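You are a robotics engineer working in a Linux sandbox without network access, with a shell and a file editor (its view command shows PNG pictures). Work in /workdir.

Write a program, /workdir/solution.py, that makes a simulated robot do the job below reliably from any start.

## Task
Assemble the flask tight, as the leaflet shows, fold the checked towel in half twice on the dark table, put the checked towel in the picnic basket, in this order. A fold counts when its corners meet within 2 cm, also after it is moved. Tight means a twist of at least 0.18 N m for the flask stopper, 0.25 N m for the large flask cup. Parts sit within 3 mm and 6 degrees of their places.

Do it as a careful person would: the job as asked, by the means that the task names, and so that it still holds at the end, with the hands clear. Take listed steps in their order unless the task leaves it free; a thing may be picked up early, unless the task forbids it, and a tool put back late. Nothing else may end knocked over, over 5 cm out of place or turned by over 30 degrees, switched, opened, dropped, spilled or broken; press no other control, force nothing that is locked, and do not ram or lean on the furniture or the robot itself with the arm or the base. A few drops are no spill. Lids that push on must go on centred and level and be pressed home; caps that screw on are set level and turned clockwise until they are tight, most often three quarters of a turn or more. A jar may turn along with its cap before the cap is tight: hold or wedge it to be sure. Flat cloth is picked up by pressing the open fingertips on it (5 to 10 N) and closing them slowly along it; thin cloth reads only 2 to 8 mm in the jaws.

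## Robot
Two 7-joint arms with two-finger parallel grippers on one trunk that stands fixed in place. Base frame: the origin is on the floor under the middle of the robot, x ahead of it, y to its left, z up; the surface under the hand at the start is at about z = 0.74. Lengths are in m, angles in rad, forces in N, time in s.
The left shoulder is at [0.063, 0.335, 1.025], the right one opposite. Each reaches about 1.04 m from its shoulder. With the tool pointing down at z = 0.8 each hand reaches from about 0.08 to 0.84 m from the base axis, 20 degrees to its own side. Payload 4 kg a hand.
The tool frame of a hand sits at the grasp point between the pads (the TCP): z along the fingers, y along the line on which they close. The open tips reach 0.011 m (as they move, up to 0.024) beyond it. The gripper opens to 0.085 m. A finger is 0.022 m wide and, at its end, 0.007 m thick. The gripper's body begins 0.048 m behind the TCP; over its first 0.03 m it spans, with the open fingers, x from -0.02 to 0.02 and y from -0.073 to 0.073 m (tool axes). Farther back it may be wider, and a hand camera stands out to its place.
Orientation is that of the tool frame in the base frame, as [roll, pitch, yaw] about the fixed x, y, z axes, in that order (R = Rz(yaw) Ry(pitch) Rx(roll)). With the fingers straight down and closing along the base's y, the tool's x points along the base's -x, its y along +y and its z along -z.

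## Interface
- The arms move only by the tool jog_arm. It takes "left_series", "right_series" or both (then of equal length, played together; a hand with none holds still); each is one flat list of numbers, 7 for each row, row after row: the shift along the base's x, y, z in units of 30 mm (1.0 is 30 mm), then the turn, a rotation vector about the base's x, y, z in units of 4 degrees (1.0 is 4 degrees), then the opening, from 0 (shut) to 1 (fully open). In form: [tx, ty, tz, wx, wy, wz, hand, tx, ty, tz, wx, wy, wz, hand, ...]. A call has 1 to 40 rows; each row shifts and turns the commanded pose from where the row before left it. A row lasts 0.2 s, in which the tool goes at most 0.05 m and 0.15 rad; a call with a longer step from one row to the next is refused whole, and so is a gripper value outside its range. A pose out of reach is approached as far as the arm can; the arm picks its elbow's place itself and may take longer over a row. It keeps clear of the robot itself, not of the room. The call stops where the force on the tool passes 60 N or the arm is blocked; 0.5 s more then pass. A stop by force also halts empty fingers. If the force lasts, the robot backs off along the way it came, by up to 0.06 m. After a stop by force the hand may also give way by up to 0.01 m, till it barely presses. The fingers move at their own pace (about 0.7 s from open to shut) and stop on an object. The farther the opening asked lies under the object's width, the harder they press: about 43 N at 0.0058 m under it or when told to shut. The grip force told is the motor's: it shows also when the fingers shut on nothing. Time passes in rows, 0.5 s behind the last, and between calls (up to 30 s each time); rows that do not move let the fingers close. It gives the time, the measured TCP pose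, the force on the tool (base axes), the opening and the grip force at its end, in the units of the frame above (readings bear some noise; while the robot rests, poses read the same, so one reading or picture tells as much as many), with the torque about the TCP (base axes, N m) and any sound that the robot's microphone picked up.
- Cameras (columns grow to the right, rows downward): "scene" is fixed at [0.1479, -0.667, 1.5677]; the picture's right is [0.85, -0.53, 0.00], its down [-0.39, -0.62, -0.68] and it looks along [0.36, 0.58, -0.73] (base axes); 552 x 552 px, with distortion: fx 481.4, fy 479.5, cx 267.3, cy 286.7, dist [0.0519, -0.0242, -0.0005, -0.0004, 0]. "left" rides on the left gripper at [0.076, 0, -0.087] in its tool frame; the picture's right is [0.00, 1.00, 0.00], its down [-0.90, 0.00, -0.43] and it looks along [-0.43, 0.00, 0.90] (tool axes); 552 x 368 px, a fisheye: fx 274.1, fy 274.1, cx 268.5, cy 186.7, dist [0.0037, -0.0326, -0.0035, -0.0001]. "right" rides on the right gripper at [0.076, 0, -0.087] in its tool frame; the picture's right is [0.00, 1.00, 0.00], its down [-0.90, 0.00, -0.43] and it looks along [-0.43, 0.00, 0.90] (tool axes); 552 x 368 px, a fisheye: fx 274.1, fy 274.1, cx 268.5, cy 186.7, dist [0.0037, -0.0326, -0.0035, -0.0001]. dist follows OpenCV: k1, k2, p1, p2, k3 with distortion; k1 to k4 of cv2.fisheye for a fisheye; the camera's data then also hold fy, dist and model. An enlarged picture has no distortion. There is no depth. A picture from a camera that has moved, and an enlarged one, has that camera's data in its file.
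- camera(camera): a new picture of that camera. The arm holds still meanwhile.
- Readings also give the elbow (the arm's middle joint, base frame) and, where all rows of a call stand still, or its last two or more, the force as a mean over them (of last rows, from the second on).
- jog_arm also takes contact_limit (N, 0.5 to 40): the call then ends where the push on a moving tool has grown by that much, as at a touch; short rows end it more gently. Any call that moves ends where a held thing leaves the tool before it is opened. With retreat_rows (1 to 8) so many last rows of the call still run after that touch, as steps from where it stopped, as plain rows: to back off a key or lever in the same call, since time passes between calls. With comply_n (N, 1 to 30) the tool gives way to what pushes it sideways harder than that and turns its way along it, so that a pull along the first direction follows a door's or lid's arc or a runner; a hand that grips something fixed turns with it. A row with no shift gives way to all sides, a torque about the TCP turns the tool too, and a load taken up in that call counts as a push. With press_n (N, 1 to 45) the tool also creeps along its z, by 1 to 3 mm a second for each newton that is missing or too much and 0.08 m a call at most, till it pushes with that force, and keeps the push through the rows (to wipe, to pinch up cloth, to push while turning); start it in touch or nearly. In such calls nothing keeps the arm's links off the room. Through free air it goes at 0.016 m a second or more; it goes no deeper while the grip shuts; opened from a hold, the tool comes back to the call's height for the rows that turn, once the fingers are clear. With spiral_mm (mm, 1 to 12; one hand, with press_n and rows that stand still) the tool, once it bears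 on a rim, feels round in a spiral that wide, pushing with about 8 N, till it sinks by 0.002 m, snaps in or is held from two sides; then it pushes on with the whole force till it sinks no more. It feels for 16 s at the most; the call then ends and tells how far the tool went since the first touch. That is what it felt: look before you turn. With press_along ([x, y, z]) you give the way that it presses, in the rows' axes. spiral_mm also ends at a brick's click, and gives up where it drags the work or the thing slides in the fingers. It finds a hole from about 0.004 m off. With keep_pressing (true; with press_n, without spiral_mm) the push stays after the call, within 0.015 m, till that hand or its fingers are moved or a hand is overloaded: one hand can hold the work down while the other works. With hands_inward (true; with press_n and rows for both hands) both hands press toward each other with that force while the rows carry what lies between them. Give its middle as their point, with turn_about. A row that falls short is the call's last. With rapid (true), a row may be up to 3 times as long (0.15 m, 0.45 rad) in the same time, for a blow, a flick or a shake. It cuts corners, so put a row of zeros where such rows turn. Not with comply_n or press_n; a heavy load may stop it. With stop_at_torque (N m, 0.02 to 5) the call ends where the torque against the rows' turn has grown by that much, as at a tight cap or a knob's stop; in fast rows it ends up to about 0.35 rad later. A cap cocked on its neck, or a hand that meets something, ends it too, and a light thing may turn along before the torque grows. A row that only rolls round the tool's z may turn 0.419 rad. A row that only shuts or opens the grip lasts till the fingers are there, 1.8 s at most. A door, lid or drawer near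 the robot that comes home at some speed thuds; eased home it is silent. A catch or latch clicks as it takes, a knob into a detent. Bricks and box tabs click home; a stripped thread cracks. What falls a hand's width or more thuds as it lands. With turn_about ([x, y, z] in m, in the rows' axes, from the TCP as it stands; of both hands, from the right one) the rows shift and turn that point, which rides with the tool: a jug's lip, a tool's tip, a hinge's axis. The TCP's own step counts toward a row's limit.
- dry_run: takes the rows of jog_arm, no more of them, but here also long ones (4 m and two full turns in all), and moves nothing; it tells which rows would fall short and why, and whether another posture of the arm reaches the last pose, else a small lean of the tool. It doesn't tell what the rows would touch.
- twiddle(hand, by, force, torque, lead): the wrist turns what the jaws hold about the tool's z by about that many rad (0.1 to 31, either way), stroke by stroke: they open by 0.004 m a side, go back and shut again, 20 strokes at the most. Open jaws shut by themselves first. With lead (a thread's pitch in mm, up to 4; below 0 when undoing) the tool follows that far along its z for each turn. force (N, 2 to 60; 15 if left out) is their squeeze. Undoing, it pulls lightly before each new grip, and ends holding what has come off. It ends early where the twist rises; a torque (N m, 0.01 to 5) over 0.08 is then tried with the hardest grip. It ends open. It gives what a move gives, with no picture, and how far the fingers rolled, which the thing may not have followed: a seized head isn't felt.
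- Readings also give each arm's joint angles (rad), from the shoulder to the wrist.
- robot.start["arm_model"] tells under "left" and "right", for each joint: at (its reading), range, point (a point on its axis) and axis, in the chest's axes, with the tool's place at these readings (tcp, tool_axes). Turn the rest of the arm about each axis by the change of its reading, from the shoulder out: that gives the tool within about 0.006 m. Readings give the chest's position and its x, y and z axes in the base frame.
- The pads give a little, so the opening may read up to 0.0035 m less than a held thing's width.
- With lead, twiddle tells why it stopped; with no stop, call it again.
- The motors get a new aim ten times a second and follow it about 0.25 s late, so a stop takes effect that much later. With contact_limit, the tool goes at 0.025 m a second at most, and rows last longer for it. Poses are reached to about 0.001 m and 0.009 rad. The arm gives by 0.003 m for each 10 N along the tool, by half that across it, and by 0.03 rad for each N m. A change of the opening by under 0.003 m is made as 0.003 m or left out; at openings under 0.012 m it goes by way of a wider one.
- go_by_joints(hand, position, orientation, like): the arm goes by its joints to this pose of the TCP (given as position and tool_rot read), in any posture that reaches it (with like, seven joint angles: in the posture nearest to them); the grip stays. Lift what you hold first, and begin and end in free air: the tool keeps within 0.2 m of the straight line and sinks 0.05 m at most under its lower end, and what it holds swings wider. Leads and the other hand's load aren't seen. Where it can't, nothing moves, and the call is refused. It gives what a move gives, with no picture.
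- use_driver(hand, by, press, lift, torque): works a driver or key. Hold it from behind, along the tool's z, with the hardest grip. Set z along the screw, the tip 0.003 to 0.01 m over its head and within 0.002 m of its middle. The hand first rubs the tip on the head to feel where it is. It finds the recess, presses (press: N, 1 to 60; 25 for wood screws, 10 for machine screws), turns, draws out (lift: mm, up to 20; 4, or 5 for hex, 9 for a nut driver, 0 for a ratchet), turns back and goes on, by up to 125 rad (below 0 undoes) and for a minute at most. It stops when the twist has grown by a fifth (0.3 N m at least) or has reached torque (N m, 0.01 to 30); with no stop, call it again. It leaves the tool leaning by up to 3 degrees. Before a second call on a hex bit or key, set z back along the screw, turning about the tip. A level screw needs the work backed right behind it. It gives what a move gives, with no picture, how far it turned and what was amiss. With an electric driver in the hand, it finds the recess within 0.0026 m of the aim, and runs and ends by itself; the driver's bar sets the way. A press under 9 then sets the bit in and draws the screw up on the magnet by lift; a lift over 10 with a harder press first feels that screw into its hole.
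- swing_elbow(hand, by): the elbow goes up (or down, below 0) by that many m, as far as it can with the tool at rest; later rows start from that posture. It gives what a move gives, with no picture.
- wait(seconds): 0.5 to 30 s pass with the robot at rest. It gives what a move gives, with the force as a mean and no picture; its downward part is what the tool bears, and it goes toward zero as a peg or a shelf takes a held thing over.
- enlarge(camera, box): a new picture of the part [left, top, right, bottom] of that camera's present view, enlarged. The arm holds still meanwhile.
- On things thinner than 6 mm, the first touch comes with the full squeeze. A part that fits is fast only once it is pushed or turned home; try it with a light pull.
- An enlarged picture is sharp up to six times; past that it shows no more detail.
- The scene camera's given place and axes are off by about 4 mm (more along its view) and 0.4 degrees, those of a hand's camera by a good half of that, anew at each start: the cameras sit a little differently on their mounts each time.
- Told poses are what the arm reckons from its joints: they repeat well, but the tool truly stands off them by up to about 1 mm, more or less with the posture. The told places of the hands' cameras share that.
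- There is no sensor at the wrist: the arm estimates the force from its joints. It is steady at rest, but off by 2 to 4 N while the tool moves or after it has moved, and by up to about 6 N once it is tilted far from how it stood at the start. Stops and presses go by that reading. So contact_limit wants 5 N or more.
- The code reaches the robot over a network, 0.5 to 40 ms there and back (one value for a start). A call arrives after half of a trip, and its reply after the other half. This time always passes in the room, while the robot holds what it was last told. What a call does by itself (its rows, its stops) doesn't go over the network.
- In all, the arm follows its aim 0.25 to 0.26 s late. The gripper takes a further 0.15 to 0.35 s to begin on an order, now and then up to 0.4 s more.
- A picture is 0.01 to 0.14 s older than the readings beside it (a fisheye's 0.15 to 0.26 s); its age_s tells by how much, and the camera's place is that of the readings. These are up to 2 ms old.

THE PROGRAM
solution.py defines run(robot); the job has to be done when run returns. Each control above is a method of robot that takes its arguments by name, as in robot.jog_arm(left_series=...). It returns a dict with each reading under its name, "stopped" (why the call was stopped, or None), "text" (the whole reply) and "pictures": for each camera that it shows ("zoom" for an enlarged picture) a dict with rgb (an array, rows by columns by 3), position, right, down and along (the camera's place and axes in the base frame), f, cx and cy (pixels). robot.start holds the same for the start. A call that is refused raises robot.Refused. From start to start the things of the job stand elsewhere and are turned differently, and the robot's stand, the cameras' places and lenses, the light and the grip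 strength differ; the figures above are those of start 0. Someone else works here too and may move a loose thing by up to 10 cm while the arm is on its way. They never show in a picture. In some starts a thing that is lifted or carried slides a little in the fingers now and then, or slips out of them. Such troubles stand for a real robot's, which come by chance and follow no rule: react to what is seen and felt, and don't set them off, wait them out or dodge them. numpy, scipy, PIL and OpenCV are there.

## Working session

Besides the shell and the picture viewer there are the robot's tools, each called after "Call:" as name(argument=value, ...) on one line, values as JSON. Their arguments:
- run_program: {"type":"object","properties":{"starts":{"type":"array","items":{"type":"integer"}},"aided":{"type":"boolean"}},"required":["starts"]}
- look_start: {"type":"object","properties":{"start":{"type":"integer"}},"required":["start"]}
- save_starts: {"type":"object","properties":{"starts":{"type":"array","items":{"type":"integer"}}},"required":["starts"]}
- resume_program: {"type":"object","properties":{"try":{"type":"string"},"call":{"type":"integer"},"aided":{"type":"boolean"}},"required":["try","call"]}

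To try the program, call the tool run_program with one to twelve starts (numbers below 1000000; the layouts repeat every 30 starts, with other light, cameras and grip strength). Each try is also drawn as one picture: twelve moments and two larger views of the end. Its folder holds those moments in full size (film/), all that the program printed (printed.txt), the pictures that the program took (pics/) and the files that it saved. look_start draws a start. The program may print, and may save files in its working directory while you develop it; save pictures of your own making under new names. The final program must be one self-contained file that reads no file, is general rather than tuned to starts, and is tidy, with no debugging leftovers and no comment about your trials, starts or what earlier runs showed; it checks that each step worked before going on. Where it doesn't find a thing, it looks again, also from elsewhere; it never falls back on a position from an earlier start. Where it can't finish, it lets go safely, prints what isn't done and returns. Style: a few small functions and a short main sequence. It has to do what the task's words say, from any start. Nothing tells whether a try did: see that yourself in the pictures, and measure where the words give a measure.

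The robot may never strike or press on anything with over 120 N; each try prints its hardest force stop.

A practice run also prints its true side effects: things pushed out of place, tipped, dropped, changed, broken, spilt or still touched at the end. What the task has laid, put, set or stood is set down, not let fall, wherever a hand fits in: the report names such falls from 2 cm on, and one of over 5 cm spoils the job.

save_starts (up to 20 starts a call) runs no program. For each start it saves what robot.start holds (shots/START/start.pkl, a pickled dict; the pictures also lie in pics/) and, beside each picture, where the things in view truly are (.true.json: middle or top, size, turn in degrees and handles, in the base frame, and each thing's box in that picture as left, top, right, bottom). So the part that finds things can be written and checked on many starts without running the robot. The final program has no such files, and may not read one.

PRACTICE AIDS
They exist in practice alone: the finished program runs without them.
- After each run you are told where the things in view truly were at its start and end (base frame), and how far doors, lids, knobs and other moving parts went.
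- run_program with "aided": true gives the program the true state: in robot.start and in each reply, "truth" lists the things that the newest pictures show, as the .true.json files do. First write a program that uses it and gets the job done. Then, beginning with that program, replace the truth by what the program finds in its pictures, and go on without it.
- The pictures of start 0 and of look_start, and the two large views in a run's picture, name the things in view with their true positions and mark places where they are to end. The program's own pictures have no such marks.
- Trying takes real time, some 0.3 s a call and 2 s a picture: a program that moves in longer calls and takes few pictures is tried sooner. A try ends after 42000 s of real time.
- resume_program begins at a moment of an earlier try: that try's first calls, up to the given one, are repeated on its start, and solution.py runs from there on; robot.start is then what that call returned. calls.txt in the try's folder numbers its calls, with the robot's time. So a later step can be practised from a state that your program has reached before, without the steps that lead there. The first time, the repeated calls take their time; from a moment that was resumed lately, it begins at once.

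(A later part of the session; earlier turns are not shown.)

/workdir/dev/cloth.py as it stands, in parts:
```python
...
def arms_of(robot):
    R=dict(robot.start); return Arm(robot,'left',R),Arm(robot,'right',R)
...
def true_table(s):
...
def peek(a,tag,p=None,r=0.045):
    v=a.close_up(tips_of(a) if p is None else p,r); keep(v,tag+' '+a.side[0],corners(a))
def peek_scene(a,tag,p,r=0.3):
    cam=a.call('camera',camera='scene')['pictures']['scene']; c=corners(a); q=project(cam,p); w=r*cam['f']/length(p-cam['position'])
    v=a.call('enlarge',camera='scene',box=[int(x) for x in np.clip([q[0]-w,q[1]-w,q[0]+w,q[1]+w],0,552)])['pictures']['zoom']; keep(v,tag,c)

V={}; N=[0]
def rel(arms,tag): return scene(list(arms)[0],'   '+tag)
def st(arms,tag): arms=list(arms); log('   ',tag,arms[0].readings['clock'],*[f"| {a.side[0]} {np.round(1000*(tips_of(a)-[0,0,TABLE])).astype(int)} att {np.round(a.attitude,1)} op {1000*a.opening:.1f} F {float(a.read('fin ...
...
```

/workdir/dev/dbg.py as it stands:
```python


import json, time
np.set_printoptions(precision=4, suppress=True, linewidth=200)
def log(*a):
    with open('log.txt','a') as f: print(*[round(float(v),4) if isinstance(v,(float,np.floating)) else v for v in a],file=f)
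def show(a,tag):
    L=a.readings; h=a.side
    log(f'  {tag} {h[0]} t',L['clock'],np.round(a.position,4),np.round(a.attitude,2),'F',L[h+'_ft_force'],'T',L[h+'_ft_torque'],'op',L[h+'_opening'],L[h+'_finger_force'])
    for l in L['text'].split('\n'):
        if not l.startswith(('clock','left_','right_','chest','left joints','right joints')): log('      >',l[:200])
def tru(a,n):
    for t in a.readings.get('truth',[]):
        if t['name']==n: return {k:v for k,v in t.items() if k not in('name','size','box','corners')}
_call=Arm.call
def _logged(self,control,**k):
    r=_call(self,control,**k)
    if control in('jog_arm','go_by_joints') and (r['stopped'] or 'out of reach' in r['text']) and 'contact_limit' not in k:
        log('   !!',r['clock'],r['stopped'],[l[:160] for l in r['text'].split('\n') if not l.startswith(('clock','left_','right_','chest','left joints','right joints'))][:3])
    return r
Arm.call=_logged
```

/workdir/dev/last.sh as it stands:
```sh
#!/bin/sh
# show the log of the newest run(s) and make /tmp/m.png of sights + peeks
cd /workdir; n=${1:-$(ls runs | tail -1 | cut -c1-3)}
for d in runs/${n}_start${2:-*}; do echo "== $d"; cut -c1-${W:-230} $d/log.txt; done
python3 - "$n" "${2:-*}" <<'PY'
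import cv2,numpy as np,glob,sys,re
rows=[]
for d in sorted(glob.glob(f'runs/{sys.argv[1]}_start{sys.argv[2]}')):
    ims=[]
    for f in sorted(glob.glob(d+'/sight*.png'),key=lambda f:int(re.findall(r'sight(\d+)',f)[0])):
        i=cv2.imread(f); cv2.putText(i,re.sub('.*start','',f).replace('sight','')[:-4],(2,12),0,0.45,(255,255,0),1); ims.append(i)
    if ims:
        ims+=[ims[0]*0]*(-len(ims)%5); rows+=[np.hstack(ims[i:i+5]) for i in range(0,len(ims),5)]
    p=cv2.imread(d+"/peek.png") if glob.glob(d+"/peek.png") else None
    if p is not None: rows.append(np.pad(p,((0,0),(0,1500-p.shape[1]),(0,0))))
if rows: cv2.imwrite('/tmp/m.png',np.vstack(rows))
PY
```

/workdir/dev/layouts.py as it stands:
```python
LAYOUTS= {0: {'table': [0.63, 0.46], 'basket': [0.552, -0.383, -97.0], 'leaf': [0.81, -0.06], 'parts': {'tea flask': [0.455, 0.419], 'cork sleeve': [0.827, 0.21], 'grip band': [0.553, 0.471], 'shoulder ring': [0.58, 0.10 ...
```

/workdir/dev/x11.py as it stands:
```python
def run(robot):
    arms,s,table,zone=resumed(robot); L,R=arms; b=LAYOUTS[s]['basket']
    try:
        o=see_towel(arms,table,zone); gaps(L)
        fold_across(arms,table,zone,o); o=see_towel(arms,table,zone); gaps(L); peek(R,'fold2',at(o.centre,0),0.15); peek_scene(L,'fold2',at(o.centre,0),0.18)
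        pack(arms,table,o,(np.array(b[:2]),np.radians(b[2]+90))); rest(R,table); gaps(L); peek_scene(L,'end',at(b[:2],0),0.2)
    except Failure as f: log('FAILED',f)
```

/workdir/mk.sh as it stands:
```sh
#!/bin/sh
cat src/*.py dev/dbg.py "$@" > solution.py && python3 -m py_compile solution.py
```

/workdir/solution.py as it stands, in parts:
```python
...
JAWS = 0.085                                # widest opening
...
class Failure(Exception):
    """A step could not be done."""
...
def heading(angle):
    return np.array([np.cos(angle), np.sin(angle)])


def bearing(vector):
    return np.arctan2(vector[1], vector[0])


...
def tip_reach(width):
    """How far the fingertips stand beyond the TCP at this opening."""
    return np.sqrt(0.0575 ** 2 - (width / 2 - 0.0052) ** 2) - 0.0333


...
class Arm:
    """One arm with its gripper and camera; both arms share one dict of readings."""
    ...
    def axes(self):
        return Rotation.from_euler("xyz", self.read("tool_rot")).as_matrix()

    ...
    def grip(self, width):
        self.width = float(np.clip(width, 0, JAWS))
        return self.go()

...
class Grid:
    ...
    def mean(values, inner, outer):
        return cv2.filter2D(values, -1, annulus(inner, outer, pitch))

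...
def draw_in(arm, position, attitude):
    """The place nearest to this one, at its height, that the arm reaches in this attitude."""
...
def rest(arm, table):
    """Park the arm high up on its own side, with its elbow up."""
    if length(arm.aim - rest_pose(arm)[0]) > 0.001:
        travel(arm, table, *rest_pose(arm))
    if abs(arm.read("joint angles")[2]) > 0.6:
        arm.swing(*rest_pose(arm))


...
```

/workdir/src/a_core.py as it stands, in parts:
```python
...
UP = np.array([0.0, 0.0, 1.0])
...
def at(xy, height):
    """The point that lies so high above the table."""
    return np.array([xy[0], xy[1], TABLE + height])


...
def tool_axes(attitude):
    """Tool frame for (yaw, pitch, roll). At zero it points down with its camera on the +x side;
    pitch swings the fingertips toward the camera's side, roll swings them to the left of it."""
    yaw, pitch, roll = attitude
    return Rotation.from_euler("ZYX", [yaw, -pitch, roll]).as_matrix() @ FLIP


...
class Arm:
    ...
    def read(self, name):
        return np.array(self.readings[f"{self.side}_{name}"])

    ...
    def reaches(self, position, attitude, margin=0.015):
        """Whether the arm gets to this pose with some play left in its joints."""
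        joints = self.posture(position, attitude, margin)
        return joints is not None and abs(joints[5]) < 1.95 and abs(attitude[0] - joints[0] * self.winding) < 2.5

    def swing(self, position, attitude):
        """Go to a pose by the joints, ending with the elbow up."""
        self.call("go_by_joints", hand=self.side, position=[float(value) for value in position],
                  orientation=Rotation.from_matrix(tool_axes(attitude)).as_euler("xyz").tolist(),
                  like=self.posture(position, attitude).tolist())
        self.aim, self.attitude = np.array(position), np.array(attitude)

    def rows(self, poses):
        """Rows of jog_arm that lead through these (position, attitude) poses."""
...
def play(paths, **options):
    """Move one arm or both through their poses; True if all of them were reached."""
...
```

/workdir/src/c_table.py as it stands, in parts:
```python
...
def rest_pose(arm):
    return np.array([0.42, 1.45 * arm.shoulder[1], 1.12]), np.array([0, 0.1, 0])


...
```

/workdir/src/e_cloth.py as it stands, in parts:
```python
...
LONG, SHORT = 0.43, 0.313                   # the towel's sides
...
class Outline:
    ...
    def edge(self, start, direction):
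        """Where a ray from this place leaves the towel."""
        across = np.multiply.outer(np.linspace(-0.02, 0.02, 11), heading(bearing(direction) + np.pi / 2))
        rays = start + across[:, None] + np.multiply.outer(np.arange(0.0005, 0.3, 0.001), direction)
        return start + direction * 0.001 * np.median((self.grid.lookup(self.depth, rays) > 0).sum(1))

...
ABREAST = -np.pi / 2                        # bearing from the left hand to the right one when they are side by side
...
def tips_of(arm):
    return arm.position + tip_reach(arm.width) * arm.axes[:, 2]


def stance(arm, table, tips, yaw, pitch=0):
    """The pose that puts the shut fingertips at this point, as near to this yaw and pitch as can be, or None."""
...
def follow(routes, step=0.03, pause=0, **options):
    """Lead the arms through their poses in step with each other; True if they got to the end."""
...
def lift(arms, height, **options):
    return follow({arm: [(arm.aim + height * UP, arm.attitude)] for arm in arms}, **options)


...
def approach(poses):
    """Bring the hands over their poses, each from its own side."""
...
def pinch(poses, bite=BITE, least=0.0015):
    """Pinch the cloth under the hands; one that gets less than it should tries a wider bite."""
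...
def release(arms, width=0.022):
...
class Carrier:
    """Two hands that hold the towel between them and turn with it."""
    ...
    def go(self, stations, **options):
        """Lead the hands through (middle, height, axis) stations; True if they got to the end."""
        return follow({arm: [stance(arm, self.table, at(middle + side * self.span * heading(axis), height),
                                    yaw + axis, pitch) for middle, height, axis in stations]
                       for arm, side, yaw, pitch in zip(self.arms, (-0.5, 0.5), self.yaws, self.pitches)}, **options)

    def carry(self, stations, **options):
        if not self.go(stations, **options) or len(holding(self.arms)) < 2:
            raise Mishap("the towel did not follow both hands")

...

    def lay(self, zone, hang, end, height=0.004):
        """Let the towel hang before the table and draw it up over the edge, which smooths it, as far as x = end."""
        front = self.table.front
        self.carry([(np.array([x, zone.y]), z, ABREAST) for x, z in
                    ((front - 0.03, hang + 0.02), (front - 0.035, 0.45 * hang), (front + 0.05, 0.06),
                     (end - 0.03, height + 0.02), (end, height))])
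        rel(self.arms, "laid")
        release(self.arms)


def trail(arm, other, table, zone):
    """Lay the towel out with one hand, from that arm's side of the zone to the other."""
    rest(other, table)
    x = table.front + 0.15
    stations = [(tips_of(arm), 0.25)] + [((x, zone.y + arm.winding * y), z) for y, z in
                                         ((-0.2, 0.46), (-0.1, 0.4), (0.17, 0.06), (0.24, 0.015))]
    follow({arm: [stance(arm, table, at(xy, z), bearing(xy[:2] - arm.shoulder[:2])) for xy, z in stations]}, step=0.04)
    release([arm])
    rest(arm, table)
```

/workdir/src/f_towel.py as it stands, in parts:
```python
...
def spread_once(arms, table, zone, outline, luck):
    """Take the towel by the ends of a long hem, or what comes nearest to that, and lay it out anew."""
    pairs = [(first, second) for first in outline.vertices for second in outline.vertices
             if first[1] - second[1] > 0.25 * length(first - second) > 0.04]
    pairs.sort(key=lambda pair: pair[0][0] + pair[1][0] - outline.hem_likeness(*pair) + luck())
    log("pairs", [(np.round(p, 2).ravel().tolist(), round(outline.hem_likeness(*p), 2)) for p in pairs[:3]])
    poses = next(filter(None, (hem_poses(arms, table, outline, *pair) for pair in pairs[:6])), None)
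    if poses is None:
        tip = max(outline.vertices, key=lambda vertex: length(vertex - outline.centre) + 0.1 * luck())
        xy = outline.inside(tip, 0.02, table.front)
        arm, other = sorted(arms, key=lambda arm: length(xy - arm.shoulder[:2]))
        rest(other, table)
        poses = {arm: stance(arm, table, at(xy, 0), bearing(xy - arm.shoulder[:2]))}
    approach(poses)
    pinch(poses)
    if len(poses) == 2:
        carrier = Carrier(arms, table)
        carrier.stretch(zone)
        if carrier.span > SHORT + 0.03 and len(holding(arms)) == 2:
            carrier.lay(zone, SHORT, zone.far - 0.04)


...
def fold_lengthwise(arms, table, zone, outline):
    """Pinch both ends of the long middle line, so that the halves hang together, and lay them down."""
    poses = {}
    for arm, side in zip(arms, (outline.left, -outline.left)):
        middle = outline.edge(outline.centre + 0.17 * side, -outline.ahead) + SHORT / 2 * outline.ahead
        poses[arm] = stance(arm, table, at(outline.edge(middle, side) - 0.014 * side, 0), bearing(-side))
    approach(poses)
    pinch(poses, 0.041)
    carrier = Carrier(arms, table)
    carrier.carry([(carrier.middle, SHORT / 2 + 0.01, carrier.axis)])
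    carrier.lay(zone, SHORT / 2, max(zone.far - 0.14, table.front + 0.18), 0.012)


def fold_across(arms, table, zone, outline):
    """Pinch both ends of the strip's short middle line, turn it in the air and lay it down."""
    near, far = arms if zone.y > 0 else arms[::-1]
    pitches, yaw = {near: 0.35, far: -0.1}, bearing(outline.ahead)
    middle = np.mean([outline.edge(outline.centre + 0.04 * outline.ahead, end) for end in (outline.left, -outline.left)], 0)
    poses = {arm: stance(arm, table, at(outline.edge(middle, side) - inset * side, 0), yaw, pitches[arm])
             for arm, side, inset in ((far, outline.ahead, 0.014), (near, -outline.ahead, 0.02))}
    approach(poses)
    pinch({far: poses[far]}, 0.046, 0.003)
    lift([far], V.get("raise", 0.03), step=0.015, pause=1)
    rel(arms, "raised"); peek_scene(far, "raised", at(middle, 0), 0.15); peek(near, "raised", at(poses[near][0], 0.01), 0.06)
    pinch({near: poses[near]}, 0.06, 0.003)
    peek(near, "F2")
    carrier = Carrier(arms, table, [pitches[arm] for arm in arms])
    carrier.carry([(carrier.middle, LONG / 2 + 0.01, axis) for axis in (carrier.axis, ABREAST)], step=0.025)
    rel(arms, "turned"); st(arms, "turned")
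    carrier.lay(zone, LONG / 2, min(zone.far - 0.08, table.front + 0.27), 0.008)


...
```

View /tmp/m.png

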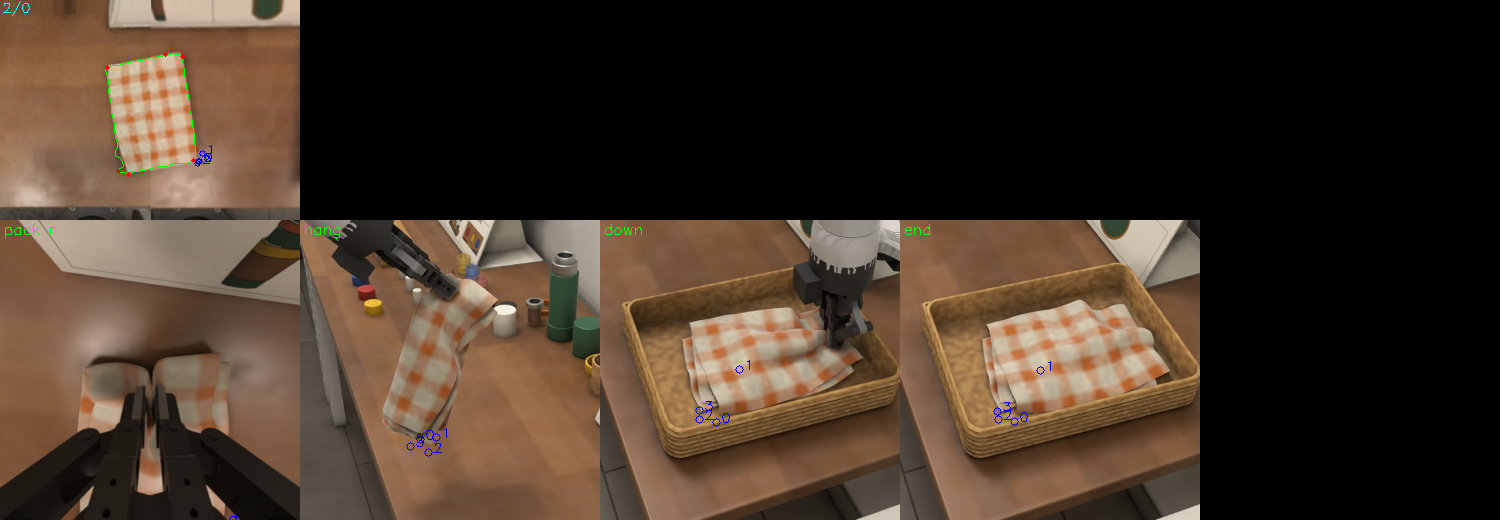

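```bash
cd /workdir
cat > dev/x13.py <<'EOF'
def run(robot):
    arms=arms_of(robot); L,R=arms
    play({a:a.line([0.42,a.aim[1],1.15]) for a in arms})
    for a in arms: a.swing(*rest_pose(a))
    L.go([0.35,0.55,1.15]); 
    for yaw,roll in ((0,0.9),(-0.35,0.9),(-0.35,0.7),(-0.7,0.9),(-0.35,1.15)):
        log('yaw',yaw,'roll',roll)
        for x in (0.205,0.26,0.32,0.4):
            line=[]
            for y in (-0.25,-0.15,-0.05,0.05,0.15,0.25):
                att=np.array([yaw,0,roll]); p=at((x,y),-0.005)-0.02*tool_axes(att)[:,2]
                mid=(np.array([0.4,y-0.05,0.9]),att)
                r=robot.dry_run(right_series=R.rows([mid,(p+0.05*UP,att),(p,att)]))
                txt=[l for l in r['text'].split('\n') if not l.startswith(('clock','left_','right_','chest','left joints','right joints'))]
                t=' '.join(txt)
                if (x,y,yaw,roll) in ((0.205,-0.25,0,0.9),(0.205,0.15,0,0.9),(0.4,0.05,0,0.9)): log(t[:400])
                import re; why=re.findall(r'row 3[^;]*',t)
                line.append(('R' if R.reaches(p,att) else '-')+(':'+why[-1][7:32] if why else ':ok'))
            log('  ',x,line)
EOF
./mk.sh dev/layouts.py dev/cloth.py dev/x13.py
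```

```text
(no output)
```

Call:
run_program(starts=[2], aided=true)

```text
start 2: the program ran to its end; ended at 17 s after 126 calls; force stops 0; side effects: none; picture: runs/040_start2/film.png
truly, at the start (base frame, m): tea flask middle [0.514, 0.281, 0.821], turned 170.0 degrees; cork sleeve middle [0.651, 0.192, 0.77], turned -117.0 degrees; grip band middle [0.392, 0.292, 0.749], turned -10.0 degrees; shoulder ring middle [0.513, 0.378, 0.745], turned 99.0 degrees; leaf infuser middle [0.707, 0.432, 0.765], turned 135.0 degrees; stopper seal middle [0.559, 0.093, 0.746], turned -3.0 degrees; small flask cup middle [0.542, 0.171, 0.764], turned -117.0 degrees; flask stopper middle [0.611, 0.275, 0.751], turned -125.0 degrees; large flask cup middle [0.635, 0.383, 0.771], turned -4.0 degrees; checked towel middle [0.547, -0.132, 0.762], its own corners [[0.534, -0.098, 0.741], [0.655, -0.196, 0.772], [0.568, -0.145, 0.798], [0.458, -0.041, 0.741]], 23% lying open; dark table top [0.58, 0.41, 0.74], turned -90.0 degrees; picnic basket top [0.512, -0.433, 0.745], turned -93.0 degrees; flask leaflet middle [0.757, -0.14, 0.883], turned -89.0 degrees
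truly, at the end (base frame, m): tea flask middle [0.514, 0.281, 0.821], turned 170.0 degrees; cork sleeve middle [0.651, 0.192, 0.77], turned -117.0 degrees; grip band middle [0.392, 0.292, 0.749], turned -10.0 degrees; shoulder ring middle [0.513, 0.378, 0.745], turned 99.0 degrees; leaf infuser middle [0.707, 0.432, 0.765], turned 135.0 degrees; stopper seal middle [0.559, 0.093, 0.746], turned -3.0 degrees; small flask cup middle [0.542, 0.171, 0.764], turned -117.0 degrees; flask stopper middle [0.611, 0.275, 0.751], turned -125.0 degrees; large flask cup middle [0.635, 0.383, 0.771], turned -4.0 degrees; checked towel middle [0.547, -0.132, 0.762], its own corners [[0.534, -0.098, 0.741], [0.655, -0.196, 0.772], [0.568, -0.145, 0.798], [0.458, -0.041, 0.741]], 23% lying open; dark table top [0.58, 0.41, 0.74], turned -90.0 degrees; picnic basket top [0.512, -0.433, 0.745], turned -93.0 degrees; picnic basket middle [0.512, -0.433, 0.767], turned -93.0 degrees; yellow vented lid middle [0.415, 0.59, 0.75], turned -90.0 degrees; red vented lid middle [0.415, 0.665, 0.75], turned -90.0 degrees; airlock bell middle [0.51, 0.6, 0.755], turned -90.0 degrees
```

```bash
W=420 /workdir/dev/last.sh; cd /workdir; python3 - <<'EOF'
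exec(open('dev/layouts.py').read())
print([(s,round(Y['table'][0]-0.25,2),round(Y['table'][1],2),round(Y['basket'][0],2),round(Y['basket'][1],2)) for s,Y in sorted(LAYOUTS.items(),key=lambda i:i[1]['table'][0])])
EOF
```

```text
== runs/040_start2
yaw 0 roll 0.9
every row is in reach
every row is in reach
   0.205 ['-:ok', '-:ok', '-:ok', '-:ok', 'R:ok', 'R:ok']
   0.26 ['R:ok', '-:ok', '-:ok', '-:ok', 'R:ok', 'R:ok']
   0.32 ['R:ok', 'R:ok', 'R:ok', 'R:ok', 'R:ok', 'R:ok']
every row is in reach
   0.4 ['R:ok', 'R:ok', 'R:ok', 'R:ok', 'R:ok', 'R:ok']
yaw -0.35 roll 0.9
   0.205 ['-:ok', '-:ok', '-:ok', '-:ok', '-:row 3: the arm would meet', 'R:row 3: the arm would meet']
   0.26 ['-:ok', '-:ok', '-:ok', '-:ok', 'R:ok', 'R:ok']
   0.32 ['-:ok', '-:ok', '-:ok', '-:ok', 'R:ok', 'R:ok']
   0.4 ['R:ok', 'R:ok', 'R:ok', 'R:ok', 'R:ok', 'R:ok']
yaw -0.35 roll 0.7
   0.205 ['-:ok', '-:ok', '-:ok', '-:ok', 'R:row 3: the arm would meet', 'R:row 3: the arm would meet']
   0.26 ['-:ok', '-:ok', '-:ok', '-:ok', 'R:ok', 'R:ok']
   0.32 ['-:ok', '-:ok', '-:ok', 'R:ok', 'R:ok', 'R:ok']
   0.4 ['R:ok', 'R:ok', 'R:ok', 'R:ok', 'R:ok', 'R:ok']
yaw -0.7 roll 0.9
   0.205 ['-:ok', '-:ok', '-:ok', '-:ok', 'R:row 3: the arm would meet', 'R:row 3: the arm would meet']
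   0.26 ['-:ok', '-:ok', '-:ok', '-:ok', 'R:ok', 'R:ok']
   0.32 ['-:ok', '-:ok', '-:ok', '-:ok', 'R:ok', 'R:ok']
   0.4 ['-:ok', '-:ok', '-:ok', 'R:ok', 'R:ok', 'R:ok']
yaw -0.35 roll 1.15
   0.205 ['-:ok', '-:ok', '-:ok', '-:ok', '-:ok', 'R:row 3: the arm would meet']
   0.26 ['R:ok', '-:ok', '-:ok', '-:ok', 'R:ok', 'R:ok']
   0.32 ['R:ok', '-:ok', '-:ok', '-:ok', 'R:ok', 'R:ok']
   0.4 ['R:ok', 'R:ok', 'R:ok', 'R:ok', 'R:ok', 'R:ok']
[(29, 0.23, 0.21, 0.43, -0.6), (1, 0.28, 0.16, 0.5, -0.69), (3, 0.28, 0.46, 0.47, -0.34), (12, 0.28, 0.46, 0.49, -0.38), (16, 0.28, 0.36, 0.44, -0.48), (17, 0.28, 0.36, 0.44, -0.49), (19, 0.28, 0.36, 0.54, -0.42), (25, 0.28, 0.36, 0.51, -0.49), (26, 0.28, 0.36, 0.44, -0.52), (2, 0.33, 0.41, 0.51, -0.43), (4, 0.33, 0.41, 0.5, -0.41), (5, 0.33, 0.51, 0.58, -0.36), (6, 0.33, 0.41, 0.59, -0.45), (8, 0.33, 0.51, 0.5, -0.31), (9, 0.33, 0.41, 0.56, -0.42), (10, 0.33, 0.61, 0.61, -0.24), (11, 0.33, 0.41, 0.55, -0.46), (14, 0.33, 0.51, 0.5, -0.37), (18, 0.33, 0.31, 0.54, -0.53), (20, 0.33, 0.41, 0.51, -0.45), (21, 0.33, 0.01, 0.53, -0.86), (23, 0.33, 0.41, 0.61, -0.45), (24, 0.33, 0.41, 0.51, -0.43), (28, 0.33, 0.31, 0.54, -0.54), (0, 0.38, 0.46, 0.55, -0.38), (7, 0.38, 0.46, 0.55, -0.37), (13, 0.38, 0.56, 0.66, -0.28), (15, 0.38, 0.36, 0.57, -0.5), (27, 0.38, 0.46, 0.55, -0.41), (22, 0.43, 0.31, 0.59, -0.45)]
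```

```bash
cd /workdir
python3 - <<'EOF'
p='src/e_cloth.py'; s=open(p).read()
old=s[s.index("    def lay(self"):s.index("def trail(")]
new='''    def lay(self, y, hang, end, height=0.004, turn=0):
        """Let the towel hang before the table and draw it up over the edge, which smooths it, as far as x = end."""
        front = self.table.front
        self.carry([(np.array([x, y]), z, ABREAST + share * turn) for x, z, share in
                    ((front - 0.03, hang + 0.02, 0), (front - 0.035, 0.45 * hang, 0), (front + 0.05, 0.06, 0),
                     (end - 0.03, height + 0.02, 0.8), (end, height, 1))])
        rel(self.arms, "laid")
        release(self.arms)


'''
s=s.replace(old,new)
open(p,'w').write(s)
p='src/f_towel.py'; s=open(p).read()
s=s.replace("carrier.lay(zone, SHORT, zone.far","carrier.lay(zone.y, SHORT, zone.far")
s=s.replace("carrier.lay(zone, SHORT / 2, max(zone.far - 0.14, table.front + 0.18), 0.012)","carrier.lay(zone.y, SHORT / 2, table.front + 0.205, 0.012, 0.22)")
old=s[s.index("def fold_across("):]
new='''def clamp_pose(arm, table, y):
    """A pose in which the fingers take cloth that overhangs the table's front edge by its faces, or None."""
    for yaw, roll in ((-0.3, 0.85), (-0.15, 0.85), (-0.15, 0.75), (-0.05, 0.75)):
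        attitude = np.array([yaw, 0, roll])
        position = at((table.front - 0.02, y), -0.002) - tip_reach(0) * tool_axes(attitude)[:, 2]
        if arm.reaches(position, attitude) and arm.reaches(position + [0, -0.02, 0.09], attitude):
            return position, attitude
    return None


def fold_across(arms, table, zone, outline):
    """Pinch both ends of the strip's short middle line, turn it in the air and lay it with its corners over the edge."""
    far, near = arms
    pitches, yaw = (-0.1, 0.35), bearing(outline.ahead)
    middle = np.mean([outline.edge(outline.centre + 0.04 * outline.ahead, end) for end in (outline.left, -outline.left)], 0)
    poses = {arm: stance(arm, table, at(outline.edge(middle, side) - inset * side, 0), yaw, pitch)
             for arm, side, inset, pitch in zip(arms, (outline.ahead, -outline.ahead), (0.014, 0.02), pitches)}
    approach(poses)
    pinch({far: poses[far]}, 0.046, 0.003)
    lift([far], 0.03, step=0.015, pause=1)
    pinch({near: poses[near]}, V.get("bite2", 0.05), 0.003)
    peek(near, "F2")
    carrier = Carrier(arms, table, pitches)
    carrier.carry([(carrier.middle, LONG / 2 + 0.01, axis) for axis in (carrier.axis, ABREAST)], step=0.025)
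    rel(arms, "turned"); st(arms, "turned")
    y = next(y for y in zone.y + np.arange(0, 0.4, 0.02) if clamp_pose(near, table, y - 0.07))
    carrier.lay(y, LONG / 2, table.front + 0.145, 0.008)


def basket_way(arm, basket):
    """Poses that draw the towel, hanging by its corners, along a diagonal of the basket."""
    centre, angle = basket
    for pitch in (-0.45, -0.3, -0.15, 0, 0.15, 0.3):
        for diagonal, side in ((-2.51, 1), (2.51, -1), (0.63, 1), (-0.63, -1)):
            way = []
            for along, height, roll in ((-0.145, 0.33, 0), (-0.145, 0.25, 0), (-0.08, 0.215, 0.1), (0, 0.15, 0.25),
                                        (0.07, 0.075, 0.4), (0.105, 0.03, 0.45)):
                attitude = np.array([angle + diagonal + side * np.pi / 2, pitch, side * roll])
                tips = at(centre + along * heading(angle + diagonal), height)
                way.append((tips - tip_reach(0) * tool_axes(attitude)[:, 2], attitude))
            if all(arm.reaches(*pose) for pose in way):
                return way
    raise Failure("the basket is out of reach")


def pack(arms, table, outline, basket):
    """Take the folded towel by its four overhanging corners and lay it in the basket."""
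    left, right = arms
    rest(left, table)
    side = outline.edge(np.array([table.front + 0.025, outline.centre[1]]), -outline.left)
    position, attitude = clamp_pose(right, table, side[1] + 0.03)
    log("clamp", position, attitude)
    right.width = JAWS
    follow({right: [(position + shift, attitude) for shift in ([0, -0.02, 0.12], [0, -0.02, 0.04])]})
    follow({right: [(position + shift, attitude) for shift in ([0, -0.02, -0.012], [0, 0.006, -0.012])]}, contact_limit=12)
    peek(right, "open", r=0.06); peek_scene(right, "open", position, 0.12)
    right.width = 0.045
    right.go(position, pause=2)
    right.grip(0)
    st([right], "clamped"); rel(arms, "clamped"); peek(right, "clamped", r=0.06)
    way = basket_way(right, basket)
    log("way", way[0], way[-1])
    hang = np.array([-0.9, way[0][1][1], 0])
    follow({right: [(position + 0.03 * UP, attitude), (position + [0.05, 0.03, 0.17], (attitude + hang) / 2),
                    (draw_in(right, position + [0.09, 0.03, 0.35], hang), hang)]}, pause=2)
    rel([right], "lifted"); peek_scene(right, "hang", tips_of(right) - 0.1 * UP, 0.2); st([right], "hang")
    follow({right: way[:2]}, pause=2)
    follow({right: way[2:]}, step=0.02)
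    rel([right], "down"); peek_scene(right, "down", at(basket[0], 0), 0.2)
    right.grip(0.025)
    right.go(right.aim - 0.07 * right.axes[:, 2], step=0.02)
'''
s=s.replace(old,new)
open(p,'w').write(s)
EOF
./mk.sh dev/layouts.py dev/cloth.py dev/x11.py
cat > /tmp/k.py <<'EOF'
exec(open('/workdir/solution.py').read())
def fake(side):
    a=Arm.__new__(Arm); a.side=side; a.winding=-1 if side=='left' else 1; a.shoulder=np.array([0.06,-0.33*a.winding,1.025]); return a
L,R=fake('left'),fake('right')
if __name__=='__main__':
  for s in range(30):
    table,zone=true_table(s); b=LAYOUTS[s]['basket']
    y=next((y for y in zone.y+np.arange(0,0.4,0.02) if clamp_pose(R,table,y-0.07)),None)
    try: w=np.round(basket_way(R,(np.array(b[:2]),np.radians(b[2]+90)))[0][1],2)
    except Failure as f: w=f
    print(s,round(table.front,2),round(zone.y,2),y and (round(y,2),clamp_pose(R,table,y-0.07)[1]),w)
EOF
python3 /tmp/k.py
```

```text
0 0.38 0.0 (np.float64(0.0), array([-0.15,  0.  ,  0.85])) [ 2.08 -0.45  0.  ]
1 0.28 -0.03 (np.float64(0.17), array([-0.05,  0.  ,  0.75])) [-0.94  0.15  0.  ]
2 0.33 0.0 (np.float64(0.08), array([-0.05,  0.  ,  0.75])) [ 2.15 -0.45  0.  ]
3 0.28 0.04 (np.float64(0.16), array([-0.05,  0.  ,  0.75])) [ 2.27 -0.45  0.  ]
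4 0.33 0.0 (np.float64(0.08), array([-0.05,  0.  ,  0.75])) [-2.04 -0.45  0.  ]
5 0.33 0.03 (np.float64(0.09), array([-0.05,  0.  ,  0.75])) [ 2.11 -0.45  0.  ]
6 0.33 0.0 (np.float64(0.08), array([-0.05,  0.  ,  0.75])) [ 2.11 -0.45  0.  ]
7 0.38 0.02 (np.float64(0.02), array([-0.15,  0.  ,  0.85])) [ 2.27 -0.45  0.  ]
8 0.33 0.07 (np.float64(0.09), array([-0.05,  0.  ,  0.75])) [ 2.25 -0.45  0.  ]
9 0.33 0.0 (np.float64(0.08), array([-0.05,  0.  ,  0.75])) [ 2.2  -0.45  0.  ]
10 0.33 0.14 (np.float64(0.14), array([-0.15,  0.  ,  0.75])) [-2.15 -0.45  0.  ]
11 0.33 0.0 (np.float64(0.08), array([-0.05,  0.  ,  0.75])) [ 2.11 -0.45  0.  ]
12 0.28 0.0 (np.float64(0.16), array([-0.05,  0.  ,  0.75])) [-2.08 -0.45  0.  ]
13 0.38 0.1 (np.float64(0.1), array([-0.15,  0.  ,  0.85])) the basket is out of reach
14 0.33 0.01 (np.float64(0.09), array([-0.05,  0.  ,  0.75])) [ 2.24 -0.45  0.  ]
15 0.38 0.0 0.0 [-0.96  0.15  0.  ]
16 0.28 0.0 (np.float64(0.16), array([-0.05,  0.  ,  0.75])) [ 0.9  -0.45  0.  ]
17 0.28 0.0 (np.float64(0.16), array([-0.05,  0.  ,  0.75])) [-2.13 -0.45  0.  ]
18 0.33 0.0 (np.float64(0.08), array([-0.05,  0.  ,  0.75])) [-0.76  0.    0.  ]
19 0.28 0.0 (np.float64(0.16), array([-0.05,  0.  ,  0.75])) [-2.13 -0.45  0.  ]
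20 0.33 0.0 (np.float64(0.08), array([-0.05,  0.  ,  0.75])) [ 2.17 -0.45  0.  ]
21 0.33 -0.18 (np.float64(-0.18), array([-0.15,  0.  ,  0.85])) the basket is out of reach
22 0.43 0.0 0.0 [ 2.11 -0.45  0.  ]
23 0.33 0.0 (np.float64(0.08), array([-0.05,  0.  ,  0.75])) [ 2.22 -0.45  0.  ]
24 0.33 0.0 (np.float64(0.08), array([-0.05,  0.  ,  0.75])) [ 2.15 -0.45  0.  ]
25 0.28 0.0 (np.float64(0.16), array([-0.05,  0.  ,  0.75])) [-2.22 -0.45  0.  ]
26 0.28 0.0 (np.float64(0.16), array([-0.05,  0.  ,  0.75])) [ 0.9  -0.45  0.  ]
27 0.38 0.0 0.0 [ 2.1  -0.45  0.  ]
28 0.33 0.0 (np.float64(0.08), array([-0.05,  0.  ,  0.75])) [-1.11  0.15  0.  ]
29 0.23 0.0 (np.float64(0.22), array([-0.15,  0.  ,  0.75])) [-2.2  -0.45  0.  ]
```

```bash
cd /workdir && ls && wc -l src/*.py dev/*.py
```

```text
__pycache__
dev
mk.sh
pics
runs
shots
solution.py
src
start0
   244 src/a_core.py
   131 src/b_see.py
   158 src/c_table.py
   336 src/d_flask.py
   269 src/e_cloth.py
   153 src/f_towel.py
    24 dev/cam.py
    87 dev/cloth.py
     4 dev/common.py
    21 dev/dbg.py
     1 dev/layouts.py
    31 dev/lib0.py
    13 dev/mont.py
   170 dev/old_cloth.py
   157 dev/old_e_towel.py
    10 dev/re_outline.py
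    13 dev/t1.py
    12 dev/t10.py
    11 dev/t11.py
    14 dev/t2.py
    23 dev/t3.py
    28 dev/t4.py
    13 dev/t5.py
    12 dev/t6.py
    11 dev/t7.py
    19 dev/t8.py
    18 dev/t9.py
    17 dev/tab.py
     1 dev/var.py
    58 dev/x1.py
    26 dev/x10.py
     7 dev/x11.py
     6 dev/x12.py
    19 dev/x13.py
    10 dev/x2.py
    10 dev/x3.py
    10 dev/x4.py
     4 dev/x5.py
    27 dev/x6.py
    20 dev/x7.py
    16 dev/x8.py
     8 dev/x9.py
  2222 total
```

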